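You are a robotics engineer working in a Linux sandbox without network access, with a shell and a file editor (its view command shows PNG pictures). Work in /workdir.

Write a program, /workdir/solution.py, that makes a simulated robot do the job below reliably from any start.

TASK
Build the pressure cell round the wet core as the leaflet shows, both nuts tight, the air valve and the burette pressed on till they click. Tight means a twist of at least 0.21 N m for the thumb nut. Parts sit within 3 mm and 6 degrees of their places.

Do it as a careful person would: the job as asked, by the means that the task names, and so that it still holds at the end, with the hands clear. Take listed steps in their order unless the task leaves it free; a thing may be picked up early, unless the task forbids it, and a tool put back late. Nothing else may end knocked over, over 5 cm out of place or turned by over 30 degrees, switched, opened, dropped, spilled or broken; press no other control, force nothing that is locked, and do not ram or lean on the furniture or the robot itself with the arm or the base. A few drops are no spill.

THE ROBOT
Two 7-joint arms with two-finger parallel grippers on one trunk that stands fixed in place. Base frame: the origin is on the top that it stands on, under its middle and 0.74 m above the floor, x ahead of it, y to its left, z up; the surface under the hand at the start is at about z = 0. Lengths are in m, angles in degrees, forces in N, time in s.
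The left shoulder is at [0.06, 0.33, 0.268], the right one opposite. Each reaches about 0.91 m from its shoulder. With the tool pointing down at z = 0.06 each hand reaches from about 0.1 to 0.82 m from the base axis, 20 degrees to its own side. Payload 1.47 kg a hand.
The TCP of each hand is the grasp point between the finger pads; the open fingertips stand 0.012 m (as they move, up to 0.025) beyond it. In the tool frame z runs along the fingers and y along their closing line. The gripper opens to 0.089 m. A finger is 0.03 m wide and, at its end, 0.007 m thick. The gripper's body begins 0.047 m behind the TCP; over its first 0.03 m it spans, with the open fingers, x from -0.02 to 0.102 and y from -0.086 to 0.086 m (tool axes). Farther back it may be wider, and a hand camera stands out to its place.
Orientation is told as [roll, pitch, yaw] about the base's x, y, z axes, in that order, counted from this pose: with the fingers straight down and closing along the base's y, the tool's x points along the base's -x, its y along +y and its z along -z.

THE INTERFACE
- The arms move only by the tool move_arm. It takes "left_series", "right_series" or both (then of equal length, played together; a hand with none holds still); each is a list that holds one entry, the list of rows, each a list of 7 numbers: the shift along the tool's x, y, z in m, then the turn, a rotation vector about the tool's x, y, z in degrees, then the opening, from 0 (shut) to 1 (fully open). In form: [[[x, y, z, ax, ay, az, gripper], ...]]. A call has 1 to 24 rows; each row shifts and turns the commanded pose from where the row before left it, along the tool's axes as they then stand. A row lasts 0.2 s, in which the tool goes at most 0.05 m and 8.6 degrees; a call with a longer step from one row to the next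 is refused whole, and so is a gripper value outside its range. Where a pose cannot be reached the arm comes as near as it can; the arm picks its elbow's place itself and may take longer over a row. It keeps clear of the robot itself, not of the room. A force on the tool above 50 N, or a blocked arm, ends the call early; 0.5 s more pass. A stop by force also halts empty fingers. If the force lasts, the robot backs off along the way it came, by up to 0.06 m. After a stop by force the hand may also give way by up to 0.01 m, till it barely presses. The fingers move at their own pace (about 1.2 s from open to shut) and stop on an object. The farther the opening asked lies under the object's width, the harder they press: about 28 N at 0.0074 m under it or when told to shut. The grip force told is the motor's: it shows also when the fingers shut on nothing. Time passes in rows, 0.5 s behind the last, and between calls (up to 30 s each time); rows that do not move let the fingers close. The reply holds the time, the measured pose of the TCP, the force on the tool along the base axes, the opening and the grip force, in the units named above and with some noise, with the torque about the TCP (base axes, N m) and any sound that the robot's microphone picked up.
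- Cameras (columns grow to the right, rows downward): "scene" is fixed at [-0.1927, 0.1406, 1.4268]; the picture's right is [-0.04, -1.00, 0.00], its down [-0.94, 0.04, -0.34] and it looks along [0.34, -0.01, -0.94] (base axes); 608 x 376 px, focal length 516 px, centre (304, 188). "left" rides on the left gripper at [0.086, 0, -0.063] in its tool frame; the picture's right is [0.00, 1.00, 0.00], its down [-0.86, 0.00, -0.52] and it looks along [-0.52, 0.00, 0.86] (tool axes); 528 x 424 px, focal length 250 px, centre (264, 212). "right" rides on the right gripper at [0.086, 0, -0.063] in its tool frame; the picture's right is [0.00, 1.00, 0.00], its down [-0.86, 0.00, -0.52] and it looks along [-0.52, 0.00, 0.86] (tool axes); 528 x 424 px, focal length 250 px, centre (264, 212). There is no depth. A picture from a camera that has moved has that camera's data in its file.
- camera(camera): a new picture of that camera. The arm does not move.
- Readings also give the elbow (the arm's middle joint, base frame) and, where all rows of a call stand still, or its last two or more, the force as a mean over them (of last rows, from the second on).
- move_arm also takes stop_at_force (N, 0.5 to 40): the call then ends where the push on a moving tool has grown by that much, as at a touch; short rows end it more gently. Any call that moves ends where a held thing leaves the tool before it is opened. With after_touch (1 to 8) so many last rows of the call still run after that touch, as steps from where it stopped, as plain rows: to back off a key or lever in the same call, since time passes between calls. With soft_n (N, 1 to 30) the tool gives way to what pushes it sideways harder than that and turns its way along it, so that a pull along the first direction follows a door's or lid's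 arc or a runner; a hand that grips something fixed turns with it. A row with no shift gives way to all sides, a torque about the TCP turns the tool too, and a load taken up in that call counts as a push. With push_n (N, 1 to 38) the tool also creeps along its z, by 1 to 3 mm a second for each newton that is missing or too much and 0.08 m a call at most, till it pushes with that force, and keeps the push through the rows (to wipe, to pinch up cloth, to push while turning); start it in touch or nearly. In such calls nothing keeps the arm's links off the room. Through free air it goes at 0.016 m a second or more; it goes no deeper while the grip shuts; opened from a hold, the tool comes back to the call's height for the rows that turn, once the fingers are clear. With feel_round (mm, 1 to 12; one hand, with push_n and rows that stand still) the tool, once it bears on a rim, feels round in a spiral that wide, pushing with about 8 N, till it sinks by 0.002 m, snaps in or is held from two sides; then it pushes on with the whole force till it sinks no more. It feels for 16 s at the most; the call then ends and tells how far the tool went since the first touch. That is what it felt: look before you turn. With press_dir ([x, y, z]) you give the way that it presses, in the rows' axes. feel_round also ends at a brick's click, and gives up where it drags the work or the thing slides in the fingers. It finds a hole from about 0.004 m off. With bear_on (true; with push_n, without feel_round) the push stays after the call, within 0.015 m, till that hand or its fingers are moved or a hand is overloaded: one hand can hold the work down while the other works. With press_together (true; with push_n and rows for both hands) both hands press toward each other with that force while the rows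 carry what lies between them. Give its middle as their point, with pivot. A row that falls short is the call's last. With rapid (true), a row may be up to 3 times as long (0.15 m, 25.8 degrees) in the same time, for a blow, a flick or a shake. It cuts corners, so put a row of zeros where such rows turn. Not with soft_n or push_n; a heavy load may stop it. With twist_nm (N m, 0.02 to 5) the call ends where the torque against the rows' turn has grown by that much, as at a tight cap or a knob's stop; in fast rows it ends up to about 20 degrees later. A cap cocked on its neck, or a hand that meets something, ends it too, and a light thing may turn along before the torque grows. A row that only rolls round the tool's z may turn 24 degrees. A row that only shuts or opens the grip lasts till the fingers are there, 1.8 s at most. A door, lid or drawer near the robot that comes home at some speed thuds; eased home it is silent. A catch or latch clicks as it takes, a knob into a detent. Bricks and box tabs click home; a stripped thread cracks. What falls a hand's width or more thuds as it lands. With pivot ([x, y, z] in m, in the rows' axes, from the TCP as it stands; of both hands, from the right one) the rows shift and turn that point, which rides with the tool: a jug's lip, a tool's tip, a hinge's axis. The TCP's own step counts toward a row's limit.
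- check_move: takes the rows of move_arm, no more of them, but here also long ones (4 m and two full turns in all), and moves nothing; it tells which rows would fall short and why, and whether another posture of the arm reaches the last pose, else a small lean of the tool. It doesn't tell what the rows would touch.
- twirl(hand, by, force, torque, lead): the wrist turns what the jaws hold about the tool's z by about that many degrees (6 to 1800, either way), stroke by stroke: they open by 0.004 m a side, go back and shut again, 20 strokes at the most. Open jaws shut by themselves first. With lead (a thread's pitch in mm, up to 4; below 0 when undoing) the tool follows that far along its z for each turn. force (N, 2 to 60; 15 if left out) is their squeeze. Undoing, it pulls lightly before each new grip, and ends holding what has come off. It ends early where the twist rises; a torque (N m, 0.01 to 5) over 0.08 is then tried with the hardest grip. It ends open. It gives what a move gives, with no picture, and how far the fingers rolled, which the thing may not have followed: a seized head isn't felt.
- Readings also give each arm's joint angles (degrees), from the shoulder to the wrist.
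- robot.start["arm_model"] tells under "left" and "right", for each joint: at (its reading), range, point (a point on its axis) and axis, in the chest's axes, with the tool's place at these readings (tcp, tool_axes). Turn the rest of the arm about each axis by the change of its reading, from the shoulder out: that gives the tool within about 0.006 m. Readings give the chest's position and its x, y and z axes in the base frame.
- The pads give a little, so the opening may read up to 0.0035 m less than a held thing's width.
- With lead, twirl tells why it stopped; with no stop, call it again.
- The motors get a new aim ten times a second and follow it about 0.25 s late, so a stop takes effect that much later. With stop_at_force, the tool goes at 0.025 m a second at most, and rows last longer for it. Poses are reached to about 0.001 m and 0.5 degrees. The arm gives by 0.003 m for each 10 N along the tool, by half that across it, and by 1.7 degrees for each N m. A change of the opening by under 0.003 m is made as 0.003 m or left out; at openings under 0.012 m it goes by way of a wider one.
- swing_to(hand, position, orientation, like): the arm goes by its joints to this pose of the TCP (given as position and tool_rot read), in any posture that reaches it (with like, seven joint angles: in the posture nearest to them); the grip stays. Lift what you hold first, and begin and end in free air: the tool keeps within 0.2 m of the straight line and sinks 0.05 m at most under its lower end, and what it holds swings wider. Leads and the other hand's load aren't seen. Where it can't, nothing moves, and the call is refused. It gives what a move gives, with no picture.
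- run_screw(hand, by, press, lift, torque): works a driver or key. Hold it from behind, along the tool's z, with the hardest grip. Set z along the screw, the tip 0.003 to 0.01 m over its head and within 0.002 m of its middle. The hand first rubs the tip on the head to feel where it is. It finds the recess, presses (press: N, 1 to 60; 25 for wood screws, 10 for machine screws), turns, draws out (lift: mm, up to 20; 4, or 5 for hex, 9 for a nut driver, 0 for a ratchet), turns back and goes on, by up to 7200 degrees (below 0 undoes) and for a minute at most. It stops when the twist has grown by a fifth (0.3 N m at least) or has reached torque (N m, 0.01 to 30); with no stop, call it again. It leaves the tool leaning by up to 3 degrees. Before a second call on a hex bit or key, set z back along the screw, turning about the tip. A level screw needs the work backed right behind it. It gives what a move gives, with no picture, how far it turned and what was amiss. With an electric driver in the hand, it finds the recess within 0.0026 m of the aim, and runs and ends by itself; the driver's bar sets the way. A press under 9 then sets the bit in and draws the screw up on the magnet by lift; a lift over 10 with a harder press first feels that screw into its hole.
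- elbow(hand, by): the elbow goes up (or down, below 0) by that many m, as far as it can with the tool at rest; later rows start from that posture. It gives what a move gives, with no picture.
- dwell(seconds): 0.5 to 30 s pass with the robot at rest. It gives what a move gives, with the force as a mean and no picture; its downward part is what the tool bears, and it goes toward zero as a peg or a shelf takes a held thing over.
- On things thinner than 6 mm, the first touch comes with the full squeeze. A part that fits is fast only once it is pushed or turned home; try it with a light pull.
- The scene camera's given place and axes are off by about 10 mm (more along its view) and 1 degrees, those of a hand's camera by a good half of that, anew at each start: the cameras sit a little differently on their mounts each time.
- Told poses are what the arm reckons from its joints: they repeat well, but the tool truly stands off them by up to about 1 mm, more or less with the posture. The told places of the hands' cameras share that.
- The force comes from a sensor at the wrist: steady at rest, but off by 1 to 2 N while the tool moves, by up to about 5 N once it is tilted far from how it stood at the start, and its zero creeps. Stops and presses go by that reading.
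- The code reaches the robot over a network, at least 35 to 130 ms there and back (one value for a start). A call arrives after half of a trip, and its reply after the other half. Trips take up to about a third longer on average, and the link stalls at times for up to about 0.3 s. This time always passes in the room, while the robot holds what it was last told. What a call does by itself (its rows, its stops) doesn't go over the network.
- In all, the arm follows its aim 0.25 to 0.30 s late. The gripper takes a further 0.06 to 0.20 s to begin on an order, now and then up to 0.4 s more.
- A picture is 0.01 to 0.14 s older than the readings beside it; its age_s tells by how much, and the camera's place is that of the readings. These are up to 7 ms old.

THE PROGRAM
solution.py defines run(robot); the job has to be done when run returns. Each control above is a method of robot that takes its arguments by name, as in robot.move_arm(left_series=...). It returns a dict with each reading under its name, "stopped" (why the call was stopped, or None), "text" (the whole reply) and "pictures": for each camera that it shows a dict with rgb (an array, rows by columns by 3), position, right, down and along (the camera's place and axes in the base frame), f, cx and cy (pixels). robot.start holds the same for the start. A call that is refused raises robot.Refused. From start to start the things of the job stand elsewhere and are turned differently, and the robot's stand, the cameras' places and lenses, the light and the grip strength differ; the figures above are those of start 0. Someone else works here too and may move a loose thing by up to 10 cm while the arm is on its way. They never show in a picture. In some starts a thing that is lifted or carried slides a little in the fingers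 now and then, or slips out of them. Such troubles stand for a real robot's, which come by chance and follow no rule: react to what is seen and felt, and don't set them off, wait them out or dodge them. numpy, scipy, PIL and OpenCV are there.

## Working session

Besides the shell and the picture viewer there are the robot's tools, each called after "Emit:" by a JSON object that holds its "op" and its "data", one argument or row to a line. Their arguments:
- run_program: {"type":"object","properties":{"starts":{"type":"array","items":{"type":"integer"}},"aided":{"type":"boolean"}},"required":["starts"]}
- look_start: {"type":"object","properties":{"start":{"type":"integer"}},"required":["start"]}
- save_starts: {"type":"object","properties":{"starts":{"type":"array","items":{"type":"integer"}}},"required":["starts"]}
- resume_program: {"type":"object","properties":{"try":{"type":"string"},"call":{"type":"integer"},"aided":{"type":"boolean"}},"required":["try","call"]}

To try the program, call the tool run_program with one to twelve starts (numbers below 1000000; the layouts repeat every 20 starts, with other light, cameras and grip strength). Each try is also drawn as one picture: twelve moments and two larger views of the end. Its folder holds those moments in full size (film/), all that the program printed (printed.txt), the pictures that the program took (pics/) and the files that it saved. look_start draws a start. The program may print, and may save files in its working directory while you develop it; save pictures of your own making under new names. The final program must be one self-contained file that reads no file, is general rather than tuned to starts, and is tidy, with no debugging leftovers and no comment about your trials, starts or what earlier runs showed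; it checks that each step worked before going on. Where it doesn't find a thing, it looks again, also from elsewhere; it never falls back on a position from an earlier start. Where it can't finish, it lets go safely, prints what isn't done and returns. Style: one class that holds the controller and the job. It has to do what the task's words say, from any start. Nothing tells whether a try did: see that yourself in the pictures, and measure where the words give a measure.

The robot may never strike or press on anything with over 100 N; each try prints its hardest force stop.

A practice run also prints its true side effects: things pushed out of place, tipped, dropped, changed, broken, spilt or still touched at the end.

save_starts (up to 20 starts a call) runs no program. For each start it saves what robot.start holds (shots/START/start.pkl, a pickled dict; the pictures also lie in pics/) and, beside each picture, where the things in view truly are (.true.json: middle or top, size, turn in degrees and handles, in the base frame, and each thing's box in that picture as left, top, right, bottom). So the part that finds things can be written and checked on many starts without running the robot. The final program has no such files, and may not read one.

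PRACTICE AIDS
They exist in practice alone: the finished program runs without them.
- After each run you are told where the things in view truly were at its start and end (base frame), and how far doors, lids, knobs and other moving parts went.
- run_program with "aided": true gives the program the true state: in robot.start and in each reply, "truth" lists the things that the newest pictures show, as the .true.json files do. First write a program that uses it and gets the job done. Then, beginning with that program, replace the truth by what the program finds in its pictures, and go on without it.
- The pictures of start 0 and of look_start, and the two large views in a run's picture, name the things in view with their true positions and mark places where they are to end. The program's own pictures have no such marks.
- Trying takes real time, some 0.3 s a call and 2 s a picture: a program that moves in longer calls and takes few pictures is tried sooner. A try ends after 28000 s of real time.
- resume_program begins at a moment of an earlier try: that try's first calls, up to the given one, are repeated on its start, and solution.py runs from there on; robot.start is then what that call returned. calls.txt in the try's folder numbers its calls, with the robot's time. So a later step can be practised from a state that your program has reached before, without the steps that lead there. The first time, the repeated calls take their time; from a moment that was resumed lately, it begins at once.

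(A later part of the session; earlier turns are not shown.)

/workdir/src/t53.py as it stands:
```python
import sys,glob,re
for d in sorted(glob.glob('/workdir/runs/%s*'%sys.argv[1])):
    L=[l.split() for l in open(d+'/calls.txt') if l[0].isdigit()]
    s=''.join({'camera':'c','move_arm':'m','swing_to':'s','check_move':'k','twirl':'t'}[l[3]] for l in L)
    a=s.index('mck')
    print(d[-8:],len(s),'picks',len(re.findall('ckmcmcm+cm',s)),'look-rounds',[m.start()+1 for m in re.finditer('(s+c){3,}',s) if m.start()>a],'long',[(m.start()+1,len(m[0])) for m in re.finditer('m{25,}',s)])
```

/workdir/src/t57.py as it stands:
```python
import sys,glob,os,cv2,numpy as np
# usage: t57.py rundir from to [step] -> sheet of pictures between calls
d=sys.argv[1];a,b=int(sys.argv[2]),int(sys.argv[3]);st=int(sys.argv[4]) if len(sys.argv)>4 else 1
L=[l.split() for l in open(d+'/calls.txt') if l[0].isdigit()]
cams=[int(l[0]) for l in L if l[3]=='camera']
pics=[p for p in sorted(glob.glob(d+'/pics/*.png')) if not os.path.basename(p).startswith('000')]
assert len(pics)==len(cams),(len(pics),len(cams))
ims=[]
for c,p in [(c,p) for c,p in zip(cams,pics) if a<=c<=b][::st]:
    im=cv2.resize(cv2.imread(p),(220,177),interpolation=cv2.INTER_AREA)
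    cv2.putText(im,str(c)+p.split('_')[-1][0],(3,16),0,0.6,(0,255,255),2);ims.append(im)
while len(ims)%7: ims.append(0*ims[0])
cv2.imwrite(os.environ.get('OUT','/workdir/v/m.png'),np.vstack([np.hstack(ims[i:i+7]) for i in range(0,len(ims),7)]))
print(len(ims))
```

Emit:
{"op": "run_program", "data": {
  "starts": [301,302,303,304,305,306,307,308,309,310,311,312]
}}

```text
start 301: the program ran to its end; ended at 852 s after 394 calls; force stops 0; side effects: none; picture: runs/064_start301/film.png
truly, at the start (base frame, m): porous disc middle [0.638, 0.321, 0.006], turned 166.0 degrees; seal sleeve middle [0.442, 0.382, 0.008], turned -126.0 degrees; wet core middle [0.57, 0.414, 0.025], turned -99.0 degrees; seal collar middle [0.571, 0.229, 0.007], turned 140.0 degrees; cell head middle [0.342, 0.268, 0.018], turned 167.0 degrees; spacer middle [0.158, -0.012, 0.005], turned -25.0 degrees; spacer middle [0.193, 0.108, 0.005], turned -26.0 degrees; air valve middle [0.418, 0.074, 0.011], turned 4.0 degrees; burette middle [0.222, 0.062, 0.064], turned 100.0 degrees; thumb nut middle [0.371, 0.034, 0.008], turned 84.0 degrees; thumb nut middle [0.132, 0.149, 0.008], turned -1.0 degrees; leaflet middle [0.626, -0.027, 0.133], turned -131.0 degrees
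truly, at the end (base frame, m): seal sleeve middle [0.414, 0.181, 0.042], turned -171.0 degrees; wet core middle [0.414, 0.18, 0.066], turned -99.0 degrees; seal collar middle [0.414, 0.18, 0.089], turned 111.0 degrees; cell head middle [0.414, 0.18, 0.113], turned 45.0 degrees; spacer middle [0.381, 0.147, 0.112], turned -109.0 degrees; air valve middle [0.414, 0.18, 0.144], turned -149.0 degrees; burette middle [0.339, 0.106, 0.092], turned 129.0 degrees; thumb nut middle [0.447, 0.214, 0.125], turned -103.0 degrees; thumb nut middle [0.38, 0.147, 0.125], turned 102.0 degrees

start 302: the program ran to its end; ended at 823 s after 373 calls; force stops 0; side effects: none; picture: runs/064_start302/film.png
truly, at the start (base frame, m): porous disc middle [0.301, 0.246, 0.006], turned 24.0 degrees; seal sleeve middle [0.597, 0.45, 0.008], turned 9.0 degrees; wet core middle [0.471, 0.091, 0.025], turned -107.0 degrees; seal collar middle [0.758, 0.221, 0.007], turned -161.0 degrees; cell head middle [0.403, 0.43, 0.018], turned -47.0 degrees; spacer middle [0.345, 0.013, 0.005], turned -178.0 degrees; spacer middle [0.117, 0.187, 0.005], turned 153.0 degrees; air valve middle [0.578, 0.203, 0.011], turned 104.0 degrees; burette middle [0.186, -0.015, 0.064], turned 168.0 degrees; thumb nut middle [0.395, 0.323, 0.008], turned 140.0 degrees; thumb nut middle [0.262, 0.095, 0.008], turned 126.0 degrees; leaflet middle [0.557, -0.091, 0.133], turned -139.0 degrees
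truly, at the end (base frame, m): seal sleeve middle [0.414, 0.18, 0.042], turned -52.0 degrees; wet core middle [0.414, 0.18, 0.066], turned -122.0 degrees; seal collar middle [0.415, 0.18, 0.089], turned 109.0 degrees; cell head middle [0.414, 0.18, 0.113], turned -135.0 degrees; spacer middle [0.448, 0.213, 0.112], turned 147.0 degrees; spacer middle [0.381, 0.146, 0.112], turned 122.0 degrees; air valve middle [0.414, 0.18, 0.144], turned -45.0 degrees; burette middle [0.339, 0.106, 0.092], turned -132.0 degrees; thumb nut middle [0.38, 0.147, 0.125], turned -146.0 degrees; thumb nut middle [0.447, 0.214, 0.125], turned -104.0 degrees

start 303: the program ran to its end; ended at 842 s after 389 calls; force stops 0; side effects: none; picture: runs/064_start303/film.png
truly, at the start (base frame, m): porous disc middle [0.521, 0.175, 0.006], turned -171.0 degrees; seal sleeve middle [0.64, 0.466, 0.008], turned -92.0 degrees; wet core middle [0.666, 0.29, 0.025], turned -166.0 degrees; seal collar middle [0.369, 0.422, 0.007], turned -128.0 degrees; cell head middle [0.257, 0.238, 0.018], turned -136.0 degrees; spacer middle [0.468, 0.101, 0.005], turned -148.0 degrees; spacer middle [0.262, -0.127, 0.005], turned -174.0 degrees; air valve middle [0.297, -0.069, 0.011], turned -25.0 degrees; burette middle [0.26, 0.052, 0.064], turned 150.0 degrees; thumb nut middle [0.129, 0.023, 0.008], turned -175.0 degrees; thumb nut middle [0.372, 0.01, 0.008], turned 176.0 degrees; leaflet middle [0.574, -0.074, 0.133], turned -139.0 degrees
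truly, at the end (base frame, m): seal sleeve middle [0.414, 0.18, 0.042], turned -155.0 degrees; wet core middle [0.414, 0.18, 0.066], turned 103.0 degrees; seal collar middle [0.414, 0.181, 0.089], turned -176.0 degrees; cell head middle [0.414, 0.18, 0.114], turned -135.0 degrees; spacer middle [0.381, 0.147, 0.113], turned -89.0 degrees; air valve middle [0.414, 0.18, 0.144], turned 149.0 degrees; burette middle [0.339, 0.106, 0.092], turned -150.0 degrees; thumb nut middle [0.447, 0.214, 0.126], turned 138.0 degrees; thumb nut middle [0.38, 0.147, 0.126], turned 94.0 degrees

start 304: the program ran to its end; ended at 512 s after 150 calls; force stops 0; side effects: none; picture: runs/064_start304/film.png
truly, at the start (base frame, m): porous disc middle [0.516, 0.135, 0.006], turned 149.0 degrees; seal sleeve middle [0.693, 0.478, 0.008], turned -83.0 degrees; wet core middle [0.359, 0.475, 0.025], turned 47.0 degrees; seal collar middle [0.635, 0.281, 0.007], turned -16.0 degrees; cell head middle [0.491, 0.338, 0.018], turned 34.0 degrees; spacer middle [0.115, -0.021, 0.005], turned 53.0 degrees; spacer middle [0.215, -0.222, 0.005], turned 38.0 degrees; air valve middle [0.44, 0.049, 0.011], turned 108.0 degrees; burette middle [0.294, -0.023, 0.064], turned 109.0 degrees; thumb nut middle [0.384, -0.011, 0.008], turned -81.0 degrees; thumb nut middle [0.313, 0.188, 0.008], turned 31.0 degrees; leaflet middle [0.634, 0.01, 0.133], turned -134.0 degrees
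truly, at the end (base frame, m): porous disc middle [0.414, 0.181, 0.036], turned -91.0 degrees; seal sleeve middle [0.424, 0.167, 0.046], turned -158.0 degrees; wet core middle [0.359, 0.475, 0.025], turned 47.0 degrees; seal collar middle [0.635, 0.281, 0.007], turned -16.0 degrees; cell head middle [0.491, 0.338, 0.018], turned 34.0 degrees; spacer middle [0.115, -0.021, 0.005], turned 53.0 degrees; spacer middle [0.215, -0.222, 0.005], turned 38.0 degrees; air valve middle [0.44, 0.049, 0.011], turned 108.0 degrees; burette middle [0.294, -0.023, 0.064], turned 109.0 degrees; thumb nut middle [0.384, -0.011, 0.008], turned -81.0 degrees; thumb nut middle [0.313, 0.188, 0.008], turned 31.0 degrees
Stopped: the seal sleeve was not found. Not done: fit the seal sleeve, fit the wet core, fit the seal collar, fit the cell head, fit the spacer, fit the spacer, fit the thumb nut, fit the thumb nut, tighten the thumb nuts, fit the air valve, fit the burette.

start 305: the program ran to its end; ended at 924 s after 422 calls; force stops 0; side effects: none; picture: runs/064_start305/film.png
truly, at the start (base frame, m): porous disc middle [0.371, -0.009, 0.006], turned 172.0 degrees; seal sleeve middle [0.452, 0.37, 0.008], turned -153.0 degrees; wet core middle [0.491, 0.144, 0.025], turned -4.0 degrees; seal collar middle [0.555, 0.258, 0.007], turned 9.0 degrees; cell head middle [0.348, 0.304, 0.018], turned 148.0 degrees; spacer middle [0.158, -0.205, 0.005], turned -20.0 degrees; spacer middle [0.142, 0.062, 0.005], turned -15.0 degrees; air valve middle [0.116, 0.212, 0.011], turned -23.0 degrees; burette middle [0.127, -0.045, 0.064], turned 154.0 degrees; thumb nut middle [0.07, -0.108, 0.008], turned -174.0 degrees; thumb nut middle [0.053, -0.181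, 0.008], turned 138.0 degrees; leaflet middle [0.625, -0.035, 0.133], turned -133.0 degrees
truly, at the end (base frame, m): seal sleeve middle [0.343, 0.11, 0.042], turned 168.0 degrees; wet core middle [0.343, 0.11, 0.066], turned 10.0 degrees; seal collar middle [0.343, 0.11, 0.089], turned -5.0 degrees; cell head middle [0.343, 0.109, 0.113], turned 45.0 degrees; spacer middle [0.31, 0.076, 0.112], turned -1.0 degrees; air valve middle [0.343, 0.109, 0.144], turned 32.0 degrees; burette middle [0.269, 0.035, 0.092], turned 169.0 degrees; thumb nut middle [0.376, 0.143, 0.125], turned -25.0 degrees; thumb nut middle [0.31, 0.076, 0.125], turned 34.0 degrees

start 306: the program ran to its end; ended at 911 s after 432 calls; force stops 0; side effects: none; picture: runs/064_start306/film.png
truly, at the start (base frame, m): porous disc middle [0.53, 0.419, 0.006], turned -7.0 degrees; seal sleeve middle [0.499, 0.148, 0.008], turned 73.0 degrees; wet core middle [0.642, 0.223, 0.025], turned -131.0 degrees; seal collar middle [0.588, 0.35, 0.007], turned 43.0 degrees; cell head middle [0.263, 0.378, 0.018], turned 21.0 degrees; spacer middle [0.265, 0.25, 0.005], turned 152.0 degrees; spacer middle [0.207, 0.09, 0.005], turned 6.0 degrees; air valve middle [0.242, -0.024, 0.011], turned 152.0 degrees; burette middle [0.299, 0.001, 0.064], turned 113.0 degrees; thumb nut middle [0.439, 0.013, 0.008], turned -23.0 degrees; thumb nut middle [0.171, -0.123, 0.008], turned 159.0 degrees; leaflet middle [0.55, -0.08, 0.133], turned -139.0 degrees
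truly, at the end (base frame, m): seal sleeve middle [0.413, 0.181, 0.042], turned -15.0 degrees; wet core middle [0.413, 0.181, 0.066], turned -116.0 degrees; seal collar middle [0.414, 0.181, 0.089], turned 40.0 degrees; cell head middle [0.414, 0.18, 0.113], turned 45.0 degrees; spacer middle [0.38, 0.148, 0.112], turned -89.0 degrees; spacer middle [0.448, 0.213, 0.112], turned 21.0 degrees; air valve middle [0.414, 0.18, 0.144], turned -46.0 degrees; burette middle [0.339, 0.106, 0.092], turned 174.0 degrees; thumb nut middle [0.38, 0.147, 0.125], turned 143.0 degrees; thumb nut middle [0.447, 0.214, 0.125], turned -60.0 degrees

start 307: the program ran to its end; ended at 901 s after 414 calls; force stops 0; side effects: none; picture: runs/064_start307/film.png
truly, at the start (base frame, m): porous disc middle [0.353, 0.245, 0.006], turned -78.0 degrees; seal sleeve middle [0.673, 0.246, 0.008], turned 13.0 degrees; wet core middle [0.58, 0.566, 0.025], turned 79.0 degrees; seal collar middle [0.523, 0.132, 0.007], turned -9.0 degrees; cell head middle [0.476, 0.362, 0.018], turned -99.0 degrees; spacer middle [0.382, -0.068, 0.005], turned 154.0 degrees; spacer middle [0.108, 0.109, 0.005], turned -25.0 degrees; air valve middle [0.349, -0.018, 0.011], turned 36.0 degrees; burette middle [0.198, -0.001, 0.064], turned 127.0 degrees; thumb nut middle [0.275, 0.155, 0.008], turned 81.0 degrees; thumb nut middle [0.269, -0.183, 0.008], turned -17.0 degrees; leaflet middle [0.564, -0.085, 0.133], turned -133.0 degrees
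truly, at the end (base frame, m): seal sleeve middle [0.414, 0.18, 0.042], turned -17.0 degrees; wet core middle [0.415, 0.18, 0.066], turned 79.0 degrees; seal collar middle [0.414, 0.18, 0.089], turned -25.0 degrees; cell head middle [0.414, 0.18, 0.113], turned -135.0 degrees; spacer middle [0.38, 0.146, 0.112], turned 168.0 degrees; air valve middle [0.414, 0.18, 0.144], turned -36.0 degrees; burette middle [0.339, 0.106, 0.092], turned 172.0 degrees; thumb nut middle [0.447, 0.214, 0.125], turned -128.0 degrees; thumb nut middle [0.38, 0.147, 0.125], turned 107.0 degrees

start 308: the program ran to its end; ended at 959 s after 464 calls; force stops 0; side effects: none; picture: runs/064_start308/film.png
truly, at the start (base frame, m): porous disc middle [0.454, 0.097, 0.006], turned -50.0 degrees; seal sleeve middle [0.42, 0.379, 0.008], turned -133.0 degrees; wet core middle [0.562, 0.283, 0.025], turned 16.0 degrees; seal collar middle [0.23, 0.338, 0.007], turned 157.0 degrees; cell head middle [0.216, 0.134, 0.018], turned -109.0 degrees; spacer middle [0.136, -0.042, 0.005], turned 29.0 degrees; spacer middle [0.117, -0.128, 0.005], turned -154.0 degrees; air valve middle [0.385, 0.191, 0.011], turned -45.0 degrees; burette middle [0.066, -0.097, 0.064], turned 127.0 degrees; thumb nut middle [0.269, -0.147, 0.008], turned -61.0 degrees; thumb nut middle [0.341, -0.069, 0.008], turned 14.0 degrees; leaflet middle [0.541, -0.107, 0.133], turned -136.0 degrees
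truly, at the end (base frame, m): seal sleeve middle [0.343, 0.109, 0.042], turned 167.0 degrees; wet core middle [0.343, 0.109, 0.066], turned 0.0 degrees; seal collar middle [0.343, 0.109, 0.089], turned 113.0 degrees; cell head middle [0.344, 0.11, 0.113], turned -135.0 degrees; spacer middle [0.377, 0.143, 0.112], turned 69.0 degrees; spacer middle [0.31, 0.076, 0.112], turned -138.0 degrees; air valve middle [0.343, 0.11, 0.144], turned -139.0 degrees; burette middle [0.269, 0.035, 0.092], turned 157.0 degrees; thumb nut middle [0.376, 0.143, 0.125], turned 9.0 degrees; thumb nut middle [0.31, 0.076, 0.125], turned 154.0 degrees

start 309: the program ran to its end; ended at 910 s after 415 calls; force stops 0; side effects: none; picture: runs/064_start309/film.png
truly, at the start (base frame, m): porous disc middle [0.48, 0.299, 0.006], turned -88.0 degrees; seal sleeve middle [0.572, 0.377, 0.008], turned -50.0 degrees; wet core middle [0.556, 0.243, 0.025], turned -163.0 degrees; seal collar middle [0.278, 0.392, 0.007], turned 29.0 degrees; cell head middle [0.351, 0.268, 0.018], turned -138.0 degrees; spacer middle [0.371, 0.05, 0.005], turned 29.0 degrees; spacer middle [0.538, 0.071, 0.005], turned 29.0 degrees; air valve middle [0.447, 0.068, 0.011], turned -58.0 degrees; burette middle [0.188, 0.042, 0.064], turned 116.0 degrees; thumb nut middle [0.243, 0.105, 0.008], turned 112.0 degrees; thumb nut middle [0.265, 0.043, 0.008], turned -21.0 degrees; leaflet middle [0.554, -0.123, 0.133], turned -136.0 degrees
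truly, at the end (base frame, m): seal sleeve middle [0.414, 0.18, 0.042], turned -111.0 degrees; wet core middle [0.414, 0.181, 0.066], turned 167.0 degrees; seal collar middle [0.415, 0.181, 0.089], turned -16.0 degrees; cell head middle [0.414, 0.18, 0.113], turned -135.0 degrees; spacer middle [0.381, 0.146, 0.112], turned 97.0 degrees; spacer middle [0.447, 0.214, 0.112], turned 66.0 degrees; air valve middle [0.414, 0.18, 0.144], turned -162.0 degrees; burette middle [0.339, 0.106, 0.092], turned 161.0 degrees; thumb nut middle [0.38, 0.147, 0.125], turned -126.0 degrees; thumb nut middle [0.447, 0.214, 0.125], turned 158.0 degrees

start 310: the program ran to its end; ended at 841 s after 371 calls; force stops 0; side effects: none; picture: runs/064_start310/film.png
truly, at the start (base frame, m): porous disc middle [0.461, 0.341, 0.006], turned 85.0 degrees; seal sleeve middle [0.62, 0.184, 0.008], turned 127.0 degrees; wet core middle [0.793, 0.35, 0.025], turned 179.0 degrees; seal collar middle [0.714, 0.147, 0.007], turned -121.0 degrees; cell head middle [0.325, 0.231, 0.018], turned -120.0 degrees; spacer middle [0.216, 0.179, 0.005], turned -36.0 degrees; spacer middle [0.396, 0.057, 0.005], turned 74.0 degrees; air valve middle [0.476, 0.047, 0.011], turned -102.0 degrees; burette middle [0.253, 0.072, 0.064], turned 117.0 degrees; thumb nut middle [0.507, 0.099, 0.008], turned 156.0 degrees; thumb nut middle [0.262, -0.032, 0.008], turned -2.0 degrees; leaflet middle [0.517, -0.127, 0.133], turned -134.0 degrees
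truly, at the end (base frame, m): seal sleeve middle [0.414, 0.18, 0.042], turned 95.0 degrees; wet core middle [0.414, 0.18, 0.066], turned -136.0 degrees; seal collar middle [0.414, 0.18, 0.089], turned 163.0 degrees; cell head middle [0.414, 0.179, 0.113], turned -135.0 degrees; spacer middle [0.448, 0.214, 0.112], turned 39.0 degrees; spacer middle [0.381, 0.146, 0.112], turned 156.0 degrees; air valve middle [0.414, 0.18, 0.144], turned -45.0 degrees; burette middle [0.339, 0.106, 0.092], turned 178.0 degrees; thumb nut middle [0.447, 0.214, 0.125], turned -82.0 degrees; thumb nut middle [0.38, 0.147, 0.125], turned 50.0 degrees

start 311: the program ran to its end; ended at 996 s after 521 calls; force stops 0; side effects: none; picture: runs/064_start311/film.png
truly, at the start (base frame, m): porous disc middle [0.514, 0.337, 0.006], turned 112.0 degrees; seal sleeve middle [0.39, 0.35, 0.008], turned 40.0 degrees; wet core middle [0.651, 0.344, 0.025], turned 43.0 degrees; seal collar middle [0.486, 0.098, 0.007], turned -70.0 degrees; cell head middle [0.36, -0.024, 0.018], turned -28.0 degrees; spacer middle [0.251, 0.236, 0.005], turned -173.0 degrees; spacer middle [0.239, -0.063, 0.005], turned -33.0 degrees; air valve middle [0.299, -0.12, 0.011], turned 145.0 degrees; burette middle [0.202, -0.014, 0.064], turned 133.0 degrees; thumb nut middle [0.269, 0.11, 0.008], turned -65.0 degrees; thumb nut middle [0.108, 0.114, 0.008], turned 19.0 degrees; leaflet middle [0.645, -0.014, 0.133], turned -140.0 degrees
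truly, at the end (base frame, m): seal sleeve middle [0.415, 0.18, 0.042], turned 54.0 degrees; wet core middle [0.415, 0.18, 0.066], turned 11.0 degrees; seal collar middle [0.414, 0.18, 0.089], turned -74.0 degrees; cell head middle [0.414, 0.18, 0.113], turned 45.0 degrees; spacer middle [0.381, 0.147, 0.112], turned -143.0 degrees; spacer middle [0.447, 0.214, 0.112], turned 22.0 degrees; air valve middle [0.414, 0.18, 0.144], turned -59.0 degrees; burette middle [0.339, 0.106, 0.092], turned -137.0 degrees; thumb nut middle [0.447, 0.214, 0.125], turned -14.0 degrees; thumb nut middle [0.38, 0.147, 0.125], turned 86.0 degrees

start 312: the program ran to its end; ended at 842 s after 390 calls; force stops 0; side effects: none; picture: runs/064_start312/film.png
truly, at the start (base frame, m): porous disc middle [0.6, 0.433, 0.006], turned 139.0 degrees; seal sleeve middle [0.67, 0.239, 0.008], turned -166.0 degrees; wet core middle [0.443, 0.056, 0.025], turned 11.0 degrees; seal collar middle [0.533, 0.137, 0.007], turned 24.0 degrees; cell head middle [0.41, 0.357, 0.018], turned -94.0 degrees; spacer middle [0.248, 0.048, 0.005], turned 32.0 degrees; spacer middle [0.303, 0.157, 0.005], turned 146.0 degrees; air valve middle [0.184, -0.116, 0.011], turned -172.0 degrees; burette middle [0.264, -0.014, 0.064], turned 170.0 degrees; thumb nut middle [0.338, 0.196, 0.008], turned -31.0 degrees; thumb nut middle [0.313, -0.038, 0.008], turned 41.0 degrees; leaflet middle [0.531, -0.122, 0.133], turned -129.0 degrees
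truly, at the end (base frame, m): seal sleeve middle [0.414, 0.18, 0.042], turned 164.0 degrees; wet core middle [0.414, 0.18, 0.066], turned 40.0 degrees; seal collar middle [0.414, 0.18, 0.089], turned 10.0 degrees; cell head middle [0.414, 0.18, 0.113], turned -135.0 degrees; spacer middle [0.447, 0.213, 0.112], turned 35.0 degrees; spacer middle [0.38, 0.147, 0.112], turned -125.0 degrees; air valve middle [0.415, 0.179, 0.144], turned 45.0 degrees; burette middle [0.339, 0.106, 0.092], turned -160.0 degrees; thumb nut middle [0.447, 0.214, 0.125], turned 121.0 degrees; thumb nut middle [0.38, 0.147, 0.125], turned 142.0 degrees
```

```bash
cd /workdir; python src/t53.py 064; OUT=v/a.png python src/t57.py runs/064_start304 60 150; sed -n 64,110p runs/064_start304/calls.txt | tr '\n' ';'; sed -n 1,108p src/g_find.py
```

```text
start301 394 picks 11 look-rounds [] long []
start302 373 picks 11 look-rounds [] long []
start303 389 picks 11 look-rounds [] long []
start304 147 picks 2 look-rounds [83] long []
start305 422 picks 13 look-rounds [225] long []
start306 432 picks 11 look-rounds [] long [(210, 26)]
start307 414 picks 11 look-rounds [] long [(209, 26)]
start308 464 picks 13 look-rounds [] long [(223, 26)]
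start309 415 picks 11 look-rounds [] long []
start310 371 picks 11 look-rounds [] long []
start311 521 picks 11 look-rounds [] long [(155, 35), (191, 50), (285, 26)]
start312 390 picks 11 look-rounds [] long []
28
64 116.2 s swing_to;65 118.1 s move_arm;66 118.2 s camera;67 118.5 s check_move;68 120.4 s move_arm;69 120.5 s camera;70 124.1 s move_arm;71 124.2 s camera;72 125.4 s move_arm;73 126.9 s move_arm;74 127.0 s camera;75 128.9 s move_arm;76 131.0 s swing_to;77 131.1 s check_move;78 131.2 s camera;79 132.9 s move_arm;80 134.5 s move_arm;81 136.1 s move_arm;82 137.2 s move_arm;83 139.8 s swing_to;84 139.9 s camera;85 144.8 s swing_to;86 144.8 s camera;87 153.1 s swing_to;88 153.3 s camera;89 159.2 s swing_to;90 162.6 s swing_to;91 162.7 s camera;92 170.3 s swing_to;93 173.4 s swing_to;94 173.5 s camera;95 181.0 s swing_to;96 182.5 s swing_to;97 184.3 s swing_to;98 184.4 s camera;99 192.5 s swing_to;100 196.1 s swing_to;101 196.2 s camera;102 202.9 s swing_to;103 204.8 s swing_to;104 206.7 s swing_to;105 210.5 s swing_to;106 212.6 s swing_to;107 215.1 s swing_to;108 215.2 s camera;109 222.6 s swing_to;110 222.7 s camera;
    # ------------------------------------------------------------- finding

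    def uncovered(self, view, bodies, overlaid=False):
        """A picture's paints, with nought where the robot or one of these bodies shows.

        If the bodies may be overlaid, all but the leaflet count as table where they show their own paints.
        """
        cover = np.zeros(view.paints.shape, np.uint16)
        angles = np.arange(12) * np.pi / 6
        ring = np.c_[np.cos(angles), np.sin(angles), 0 * angles]
        rims = np.vstack([ring + [0, 0, 1], ring - [0, 0, 1]])
        corners = np.array(list(product((-1, 1), repeat=3)))
        globe = np.vstack([ring, 0.7 * rims, [0, 0, 1], [0, 0, -1]])
        clouds = [(ball[:3] + 1.1 * ball[3] * globe, ANY) for ball in view.balls]
        clouds += [(carry(frame, middle + (half + 0.0015) * (corners if bore is None else rims)), paint)
                   for frame, shape in bodies + view.fingers for middle, half, bore, paint in shape]
        for cloud, paint in clouds:
            pixels, depths = self.project(view, cloud)
            pixels = np.round(pixels[depths > 0.005]).astype(np.int32)
            if len(pixels) > 2:
                cover |= cv2.fillConvexPoly(np.zeros_like(cover), cv2.convexHull(pixels), paint)
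        if overlaid:
            return np.where(cover & view.paints, np.uint16(TABLE), view.paints) * (cover & (ANY | PAPER) == 0)
        return view.paints * (cover == 0)

    def sample(self, view, paints, points):
        pixels, depths = self.project(view, points)
        pixels[depths < 0.01] = -1
        return cv2.remap(paints, pixels.astype(np.float32), None, cv2.INTER_NEAREST)

    def spots(self, sights, shape, region, levels):
        """Yields points over a region where the paints of a shape gather, the likeliest first.

        With each come the pictures that show it best.
        """
        wanted, spread, merits = sum({solid.paint for solid in shape} - {ANY}), 0.7 * length(shape[0].half[:2]), []
        for level in levels:
            shown = np.array([self.sample(view, paints, GROUND + [0, 0, level]) for view, paints in sights])
            looks = (shown > 0).sum(0) + 0.5
            share, foreign = (region * (shown & wanted > 0).sum(0) / looks) ** 1.5, (shown > ANY).sum(0) / looks
            near, far, clutter = (cv2.GaussianBlur(image, (0, 0), times * spread / CELL, borderType=cv2.BORDER_CONSTANT)
                                  for image, times in ((share, 1), (share, 2), (foreign, 3)))
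            merits.append((near - far) * (1 - clutter) ** 4)
        merit = np.max(merits, 0)
        peaks = (merit == cv2.dilate(merit, np.ones((7, 7)))) & (merit > 0.001) & region
        points = GROUND + np.take(levels, np.argmax(merits, 0))[..., None] * [0, 0, 1]
        for point in points[peaks][np.argsort(-merit[peaks])]:
            ends = np.array([[[*point[:2], 0], [*point[:2], height(shape)]]])
            ranks = [length(self.camera(view)[:3, 3] - point) + (self.sample(view, paints, ends) == 0).sum()
                     for view, paints in sights]
            yield point, [sights[i] for i in np.argsort(ranks)[:5]]

    def match(self, sights, frame, shape, span, mounted=False):
        """Slides a body over the table by up to a span; returns its best score, from 0 to 1, and that pose.

        The score asks for the body's paints within its outline and, unless it is mounted, for the table round it.
        """
        steps = np.linspace(-span, span, 9)
        shifts = np.array(list(product(steps, steps, [0])))
        corners = np.array([solid.middle + sign * solid.half for solid in shape for sign in (-1, 1)])
        middle = carry(frame, (corners.max(0) + corners.min(0))[None] / 2)[0]
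        radius = 0.6 * length(np.ptp(corners, axis=0)) + 0.003
        lattice = np.array(list(product(np.linspace(-radius, radius, 40), repeat=2)))
        groups = [TABLE, *{solid.paint for solid in shape} - {ANY}]
        sums, areas = np.zeros((len(groups), 2, len(shifts))), np.zeros(len(groups))
        for view, paints in sights:
            eye = self.camera(view)[:3, 3]
            rays = middle - eye + lattice @ np.linalg.svd((middle - eye)[None])[2][1:]
            depths, wanted = self.trace(eye, rays, [(frame, shape)])
            points = eye + rays * np.where(wanted, depths, 1)[:, None]
            gap = cv2.distanceTransform((wanted == 0).reshape(40, 40).astype(np.uint8), cv2.DIST_L2, 3).ravel()
            gap = gap * radius / 20 - 1.5 * length(middle - eye) / view.f
            wanted[(gap > 0) & (gap < 0.003 + radius / 10)] = TABLE
            for i, paint in enumerate(groups):
                if (wanted == paint).any():
                    shown = self.sample(view, paints, points[wanted == paint] + shifts[:, None])
                    sums[i] += (shown & paint > 0).mean(1), (shown > 0).mean(1)
                    areas[i] += shown.shape[1]
        powers = np.r_[not mounted, areas[1:] / max(areas[1:].sum(), 1)]
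        scores = np.prod(((sums[:, 0] + 0.01) / (sums[:, 1] + 0.15)) ** powers[:, None], 0)
        return scores.max(), pose(*shifts[scores.argmax()]) @ frame

    def search(self, shape, rests, levels=(0.008,), askew=False):
        """The best score and pose for a shape in the present pictures.

        It lies on the table in one of its resting poses or, if askew, it may be anywhere about one of them.
        """
        known, span, best = self.bodies(), 0.003 + 0.35 * length(shape[0].half[:2]), (0.0, None)
        sights = [(view, self.uncovered(view, known, askew)) for view in self.views]
        region = self.table & (self.distance(GROUND, self.fixtures()) > 0.009)
        region &= askew | (self.distance(GROUND, known) > 0.002)
        free = np.array([0, 0, 0.03 * askew, askew, askew, len(rests) > 1])
        for point, near in islice(self.spots(sights, shape, region, levels) if sights else (), 3 if askew else 5):
            place = pose(*point * [1, 1, askew])
            found = max((self.match(near, place @ rest, shape, span) for rest in rests), key=first)
            for turn in (15, 15, 10) * askew + (10, 6, 3):
                middle = carry(found[1], shape[0].middle[None])[0]
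                steps = [np.zeros(6)] + [sign * step for step in np.diag(free)[free > 0] for sign in (-1, 1)]
                found = max((self.match(near, about(middle, nudge(step * np.radians(turn))) @ found[1], shape,
                                        span * turn / 20) for step in steps), key=first)
            frame, share = self.fit(found[1], shape, [view for view, _ in near],
                                    0.1 * free + [span / 2, span / 2, 0, 0, 0, 0], (5, 4, 3, 2), known)
            if self.distance(carry(frame, shape[0].middle[None]), self.fixtures())[0] > 0.007:
                best = max(best, (found[0] * share ** 0.5, frame), key=first)
        return best

    def map_table(self, views):
```

View /workdir/v/a.png

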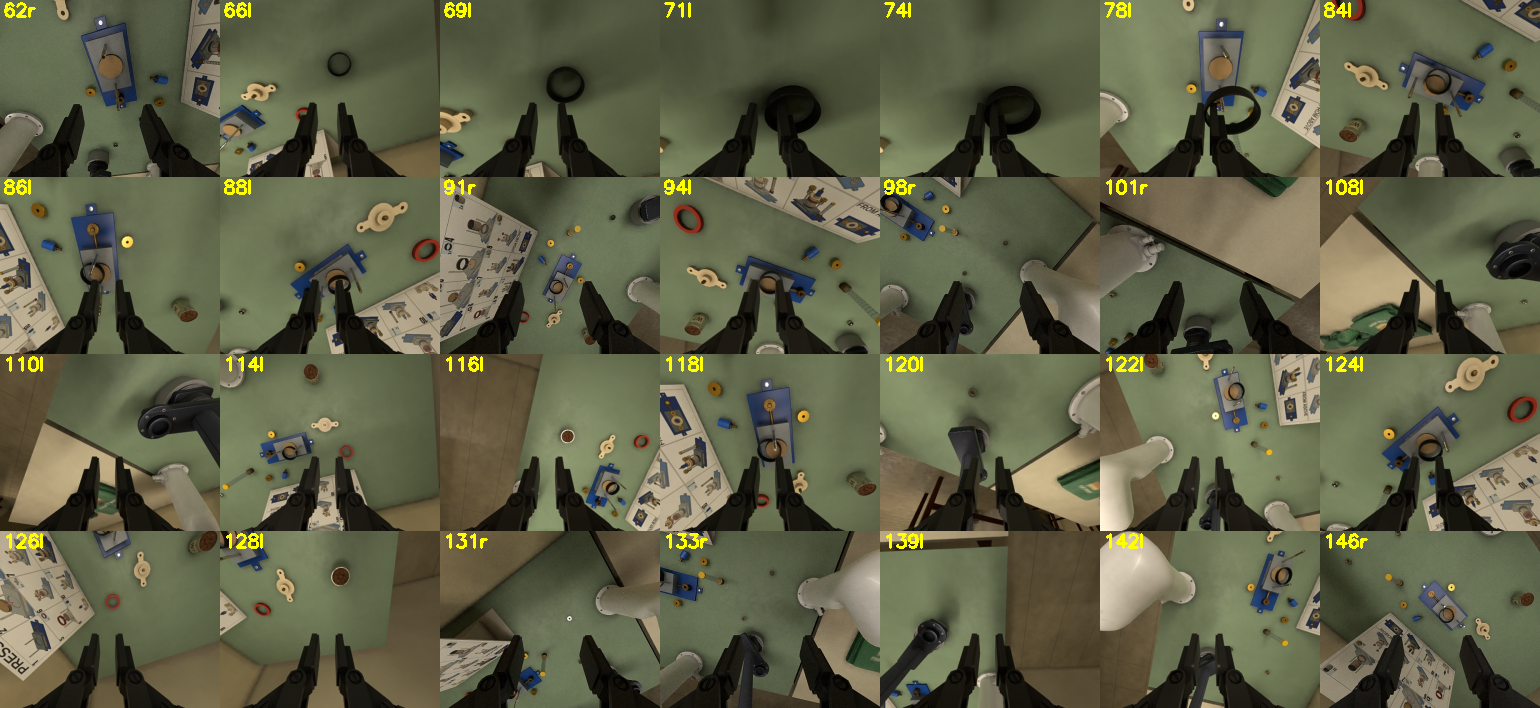

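```bash
cd /workdir/src; grep -l "off280" *.py; cat $(grep -l "off280" *.py | head -2); sed -n 1,75p f_see.py
```

```text
t58.py
t59.py
from dev import *
import glob,json
def loadrun(run,widths={}):
    d='/workdir/runs/'+run;s=int(run.split('start')[-1])%20
    c=CellBuilder(SimpleNamespace(start=pickle.load(open(f'/workdir/shots/{s}/start.pkl','rb'))));c.greens=dict.fromkeys(c.greens,0)
    L=[l.split() for l in open(d+'/calls.txt') if l[0].isdigit()];cams=[int(l[0]) for l in L if l[3]=='camera']
    pics=[p for p in sorted(glob.glob(d+'/pics/*.png')) if not os.path.basename(p).startswith('000')];V={}
    told={h:c.arms[h].mount.copy() for h in HANDS}
    for k,p in zip(cams,pics):
        j=json.load(open(p[:-3]+'json'));h=p.split('_')[-1][:-4];T=c.camera_pose(j)@inverse(told[h]);rgb=cv2.imread(p)[:,:,::-1].copy()
        w=widths.get(k,FULL_OPENING if k<40 else 0.041)
        V[k]=SimpleNamespace(name=h,rgb=rgb,frame=T,f=j['f'],centre=np.array([j['cx'],j['cy']])-0.5,fingers=[(T,c.finger_shape(w))],balls=np.zeros((0,4)),paints=c.paints(h,rgb),call=k)
    return c,V
if __name__=='__main__':
    c,V=loadrun('054_start280',{237:.027,241:.027,243:.027,313:.027,317:.027,334:.027,338:.027,340:.027,216:.027,651:.027})
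    first_=[v for k,v in V.items() if k<40];c.views=first_
    c.map_table(first_)
    c.leaflet=c.search(SHEET,[pose(yaw=y)@pose(y=-0.08)@SHEET_LEAN for y in YAWS])[1]
    c.base=c.search(BASE,[pose(yaw=y)@pose(-0.03) for y in YAWS])[1];slack=[0.01,0.01,0,0,0,0.05]
    c.base,sh=c.fit(c.base,BASE,first_,slack,(14,12,10,8,6,4,3),calibrate=True);print(sh)
    for h in HANDS:
        vs=[v for v in first_[5:] if v.name==h];c.fit(c.base,BASE,vs,[0.01,0.01,0,0.002,0.002,0.05],(6,4,3,3,2,2,2),calibrate=True)
    c.base,sh=c.fit(c.base,BASE,first_[5:],slack,(4,3,2));print(sh,c.base[:3,3]);c.leaflet=c.fit(c.leaflet,SHEET,first_,slack,(8,5,3,2))[0]
    for p in c.parts: p.pose=c.locate(p)[1];print(p.kind.name,p.pose[:3,3])
    for k in (DISC,SLEEVE,CORE,COLLAR,HEAD,SPACER):
        for p,(x,z) in zip([p for p in c.parts if p.kind is k],k.seats): p.pose=c.base@pose(x,0,z);p.seated=True
    st={x:y for x,y in vars(c).items() if x not in('robot','parts','views','overview')}|{'parts':[dict(vars(p),kind=p.kind.name,shape=None,hold=None) for p in c.parts]}
    pickle.dump(st,open('off280.pkl','wb'));pickle.dump(V,open('/tmp/V280.pkl','wb'))
from dev import *
V=pickle.load(open('/tmp/V280.pkl','rb'));c=state(None,'off280.pkl')
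nut=[p for p in c.parts if p.kind is NUT][0];nut.fallen=True
def desc(F): return 'mid%s axis%s'%(carry(F,np.array([[0,0,.008]]))[0].round(4),F[:3,2].round(2))
def alts(c,part,views,verbose=False):
    mid=carry(part.pose,np.array([[0,0,height(part.shape)/2]]))[0];others=c.bodies([part]);out=[]
    for flip in (0,180):
        for yaw,lean in [(0,0)]+[(y,30) for y in range(0,360,60)]:
            F=part.pose@about(np.array([0,0,height(part.shape)/2]),pose(yaw=yaw,pitch=lean+flip))
            F,sh=c.fit(F,part.shape,views,[.003,.003,.003,.2,.2,.2],(9,7,5,3,2),others,pose(*mid))
            out.append((sh,flip,yaw,lean,F))
    return out
if __name__=='__main__':
  for far,near in (((221,223,225),(229,232,234)),((284,286,288,290,292,294),(305,308,310)),(None,(326,329,331)),(None,(643,646,648)),(0,(208,211,213))):
    nut.pose=None
    if far:
        c.views=[V[k] for k in far];s,F,a=c.locate(nut);print('located',round(s,2),desc(F),a)
    elif far is None:
        c.views=[V[k] for k in near[:2]];nut.fallen=False;s,F,a=c.locate(nut);nut.fallen=True;print('upright',round(s,2),desc(F))
    else: F,a=pose(0.2428,-0.042),False
    nut.pose,nut.askew=F,a
    for i in (1,2,3):
        vs=[V[k] for k in near[:i]][-2:];sh=c.measure(nut,vs,(7,5,3,2));t=time.time()
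        both=c.fit(nut.pose,nut.shape,vs,np.zeros(6),(2,),c.bodies([nut]))[1]
        A=sorted(alts(c,nut,vs),key=first,reverse=True)
        print(' ',near[i-1],'share %.2f both %.2f'%(sh,both),desc(nut.pose),'%.1fs'%(time.time()-t))
        for r in A[:2]+[[r for r in A if r[1]!=A[0][1]][0]]: print('       %.2f'%r[0],r[1:4],desc(r[4]))

    # ------------------------------------------------------------ pictures

    def table_hue(self, name, hues):
        """The hue in which a camera shows the table: the commonest green in its pictures so far."""
        self.greens[name] += np.histogram2d(*hues.T, GREENS)[0]
        choices = np.stack(np.meshgrid(*(edges[1:] - 0.005 for edges in GREENS), indexing="ij"), -1)
        merits = cv2.GaussianBlur(self.greens[name], (0, 0), 1.5) * np.exp(-8 * choices.sum(-1))
        usual = choices.reshape(-1, 2)[merits.argmax()]
        for _ in range(2):
            near = hues[length(hues - usual) < 0.04]
            usual = np.median(near, 0) if len(near) > 5000 else usual
        return usual

    def paints(self, name, rgb):
        """The paints that each pixel of a camera's picture may show."""
        logs = np.log(cv2.GaussianBlur(rgb.astype(np.float32), (0, 0), 0.7) + 6)
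        light, hue = logs[..., 1], logs[..., ::2] - logs[..., 1:2]
        hue -= self.table_hue(name, hue[light > 3.7])
        level, size = light, light.shape[::-1]
        for _ in range(2):
            weight = ((length(hue) < 0.06) & (abs(light - level) < 0.15)).astype(np.float32)
            small = cv2.resize(np.dstack([weight * light, weight]), None, fx=1 / 8, fy=1 / 8,
                               interpolation=cv2.INTER_AREA)
            sums = cv2.GaussianBlur(small, (0, 0), 2.5) + 0.02 * cv2.GaussianBlur(small, (0, 0), 12)
            sums += 1e-4 * small.mean((0, 1)) + 1e-9
            level = cv2.resize(sums[..., 0] / sums[..., 1], size)
        tones = np.dstack([light - level, hue])
        result = np.where((length(hue) < 0.065) & (abs(tones[..., 0]) < 0.45), TABLE, ANY)
        for paint, ranges in TONES.items():
            result += paint * ((cv2.inRange(tones, *np.transpose(ranges)) > 0) & (result != TABLE))
        return result.astype(np.uint16)

    def make_view(self, name, picture):
        rgb = np.asarray(picture["rgb"], np.uint8)
        view = SimpleNamespace(name=name, rgb=rgb, frame=self.camera_pose(picture), f=picture["f"], fingers=[],
                               centre=np.array([picture["cx"], picture["cy"]]) - 0.5, paints=self.paints(name, rgb))
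        if name in HANDS:
            view.frame = self.tool(name)
            view.fingers = [(view.frame, self.finger_shape(min(self.width(name), FULL_OPENING)))]
        balls = [self.arm_balls(hand, self.joints(hand)[None], FULL_OPENING) for hand in HANDS]
        view.balls = np.vstack([np.c_[middles[0], radii][:ARM_BALLS - 4 if hand == name else None]
                                for hand, (middles, radii) in zip(HANDS, balls)])
        return view

    def look(self, hand):
        self.views.append(self.make_view(hand, self.robot.camera(camera=hand)["pictures"][hand]))
        return self.views[-1]

    def camera(self, view):
        return view.frame @ self.arms[view.name].mount if view.name in HANDS else view.frame

    def project(self, view, points):
        """Pixel places and depths of points."""
        camera = self.camera(view)
        local = (points - camera[:3, 3]) @ camera[:3, :3]
        depth = np.maximum(local[..., 2], 1e-3)
        return view.f * local[..., :2] / depth[..., None] + view.centre, depth

    @staticmethod
    def outline(shape, eye, pitch):
        """Points at this pitch, and their tangents, on the edges and flanks of a shape as an eye sees it."""
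        points, tangents = [], []

        def line(a, b):
            count = int(length(b - a) / pitch)
            points.append(a + np.outer((np.arange(count) + 0.5) / max(count, 1), b - a))
            tangents.append(np.tile(b - a, (count, 1)))

        for middle, half, bore, _ in shape:
            if bore is None:
                for axis, signs in product(range(3), product((-1, 1), repeat=2)):
                    line(*(middle + half * np.insert(signs, axis, end) for end in (-1, 1)))
                continue
            for radius, z in product((half[0], bore), {round(-half[2], 3), round(half[2], 3)}):
```

```bash
cd /workdir/src; sed -n 75,200p f_see.py; sed -n 124,150p g_find.py
```

```text
            for radius, z in product((half[0], bore), {round(-half[2], 3), round(half[2], 3)}):
                angles = np.linspace(0, 2 * np.pi, int(2 * np.pi * radius / pitch), endpoint=False)
                ring = np.c_[np.cos(angles), np.sin(angles), 0 * angles]
                points.append(middle + radius * ring + [0, 0, np.sign(z) * half[2]])
                tangents.append(np.cross([0, 0, 1], ring))
            away = (eye - middle)[:2]
            for side in (-1, 1) if length(away) > half[0] else ():
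                angle = np.radians(heading(away)) + side * np.arccos(half[0] / length(away))
                line(*(middle + half * [np.cos(angle), np.sin(angle), end] for end in (-1, 1)))
        tangents = np.vstack(tangents)
        return np.vstack(points), tangents / length(tangents)[:, None]

    def edges(self, view, frame, shape, others, reach):
        """Looks for a body's edges within so many pixels of where they should show.

        Returns how far off they are, how sure that is, the points on the body,
        and by how many pixels they go across the edge for each metre that they move.
        """
        camera = self.camera(view)
        eye, local_eye = camera[:3, 3], (inverse(frame) @ camera)[:3, 3]
        points, tangents = self.outline(shape, local_eye, 3 * max(length(local_eye), 0.08) / view.f)
        rays = carry(frame, points) - eye
        pixels, depths = self.project(view, eye + rays)
        shown = ((pixels > reach + 3) & (pixels < 2 * view.centre - reach - 3)).all(1)
        shown &= self.trace(eye, rays, [(frame, shape)], -0.0003)[0] >= 1
        shown &= self.trace(eye, rays, others, -0.0003)[0] >= 1
        shown &= self.trace(eye, rays, view.fingers, 0.0015)[0] >= 1
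        if not shown.any():
            return np.zeros(0), np.zeros(0), np.zeros((0, 3)), np.zeros((0, 3))
        rays, pixels = rays[shown], pixels[shown]
        across = np.cross(rays, tangents[shown] @ frame[:3, :3].T) + 1e-12
        across /= length(across @ camera[:3, :2])[:, None]
        normals = across @ camera[:3, :2]

        steps = np.arange(-reach - 1, reach + 1.01, 0.5)
        profile = 0
        for aside in (-1, 0, 1):
            places = (pixels + aside * normals[:, ::-1] * [1, -1])[:, None] + steps[:, None] * normals[:, None]
            profile += cv2.remap(view.rgb, places.astype(np.float32), None, cv2.INTER_LINEAR).astype(float) / 3
        profile = np.sqrt(profile + 10)
        steps, contrast = steps[2:-2], length(profile[:, 4:] - profile[:, :-4])
        peaks = np.pad(contrast[:, 1:-1] >= np.maximum(contrast[:, :-2], contrast[:, 2:]), ((0, 0), (1, 1)))
        best = np.clip((peaks * contrast * np.exp(-2 * (steps / reach) ** 2)).argmax(1), 1, len(steps) - 2)
        before, top, after = (contrast[np.arange(len(best)), best + i] for i in (-1, 0, 1))
        offsets = steps[best] + 0.25 * (after - before) / np.maximum(2 * top - before - after, 1e-6)
        sure = peaks.any(1) * np.clip((top - 0.35) / 0.8, 0, 1)
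        return np.clip(offsets, -reach, reach), sure, eye + rays, across * view.f / depths[shown, None]

    def fit(self, frame, shape, views, slack, reaches, others=(), pivot=None, calibrate=False):
        """Fits a body's edges to pictures; returns its pose and the share of its edges that are found.

        The slack tells how far it may shift (m) and turn (rad) about the axes of the pivot, which are
        the room's if none is given. With calibrate, the mounts of the hands' cameras are fitted along.
        """
        def slope(axes, points, pull):
            return np.c_[pull @ axes[:3, :3], np.cross(points - axes[:3, 3], pull) @ axes[:3, :3]]

        pivot = pose(*frame[:3, 3]) if pivot is None else pivot
        slack = np.r_[slack, ([0.007] * 3 + [0.01] * 3) * 2 if calibrate else np.zeros(12)]
        total, share = np.zeros(18), 0.0
        for reach in reaches:
            rows = [np.zeros((0, 20))]
            for view in views:
                offsets, sure, *found = self.edges(view, frame, shape, others, reach)
                by_camera = [-slope(self.camera(view), *found) * (view.name == hand) for hand in HANDS]
                rows.append(np.c_[offsets, sure, np.hstack([slope(pivot, *found)] + by_camera) * slack])
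            rows = np.vstack(rows)
            if len(rows) < 8:
                return frame, 0.0
            offsets, sure, slopes, step = rows[:, 0], rows[:, 1], rows[:, 2:], np.zeros(18)
            for _ in range(6):
                weights = 0.3 * sure / (1 + ((offsets - slopes @ step) / (0.25 * reach)) ** 2)
                step = np.linalg.solve(slopes.T * weights @ slopes + np.eye(18), slopes.T * weights @ offsets - total)
            share = np.mean((sure > 0.2) * (abs(offsets - slopes @ step) < 1))
            total += step
            body, *mounts = (nudge(part) for part in (step * slack).reshape(3, 6))
            frame, pivot = pivot @ body @ inverse(pivot) @ frame, pivot @ body
            for hand, change in zip(HANDS, mounts):
                self.arms[hand].mount = self.arms[hand].mount @ change
        return frame, share
                      if -75 < heading(normal) < 115]

    def survey(self, places):
        """Looks at the table from high up; places that are shut off get a second chance as more is seen."""
        for _ in range(2):
            left = []
            for hand, x, y, bearing in places:
                if not self.look_at(hand, (x, y, 0), 0.47, bearing, 12):
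                    left.append((hand, x, y, bearing))
                elif self.base is None:
                    self.map_table(self.views + [self.overview])
            places = left

    def find_fixed(self, name, shape, rest, least):
        rests = [pose(yaw=yaw) @ rest for yaw in YAWS]
        for places in ((), WIDER_SURVEY):
            self.survey(places)
            score, frame = self.search(shape, rests)
            if score > least:
                return frame
        raise Unfinished(f"the {name} was not found")

    def circle_base(self, hand):
        """Takes pictures of the base from above, with the wrist rolled all round."""
        views, middle = [], self.base @ pose(0.03)
        for shift, z, rolls in ((0.05, 0.3, (90,)), (-0.05, 0.3, (-90,)), (0, 0.185, (-135, -45, 45, 135))):
            goals = [pose(shift, -shift, z) @ middle @ pose(yaw=yaw) @ DOWN for yaw in YAWS]
```

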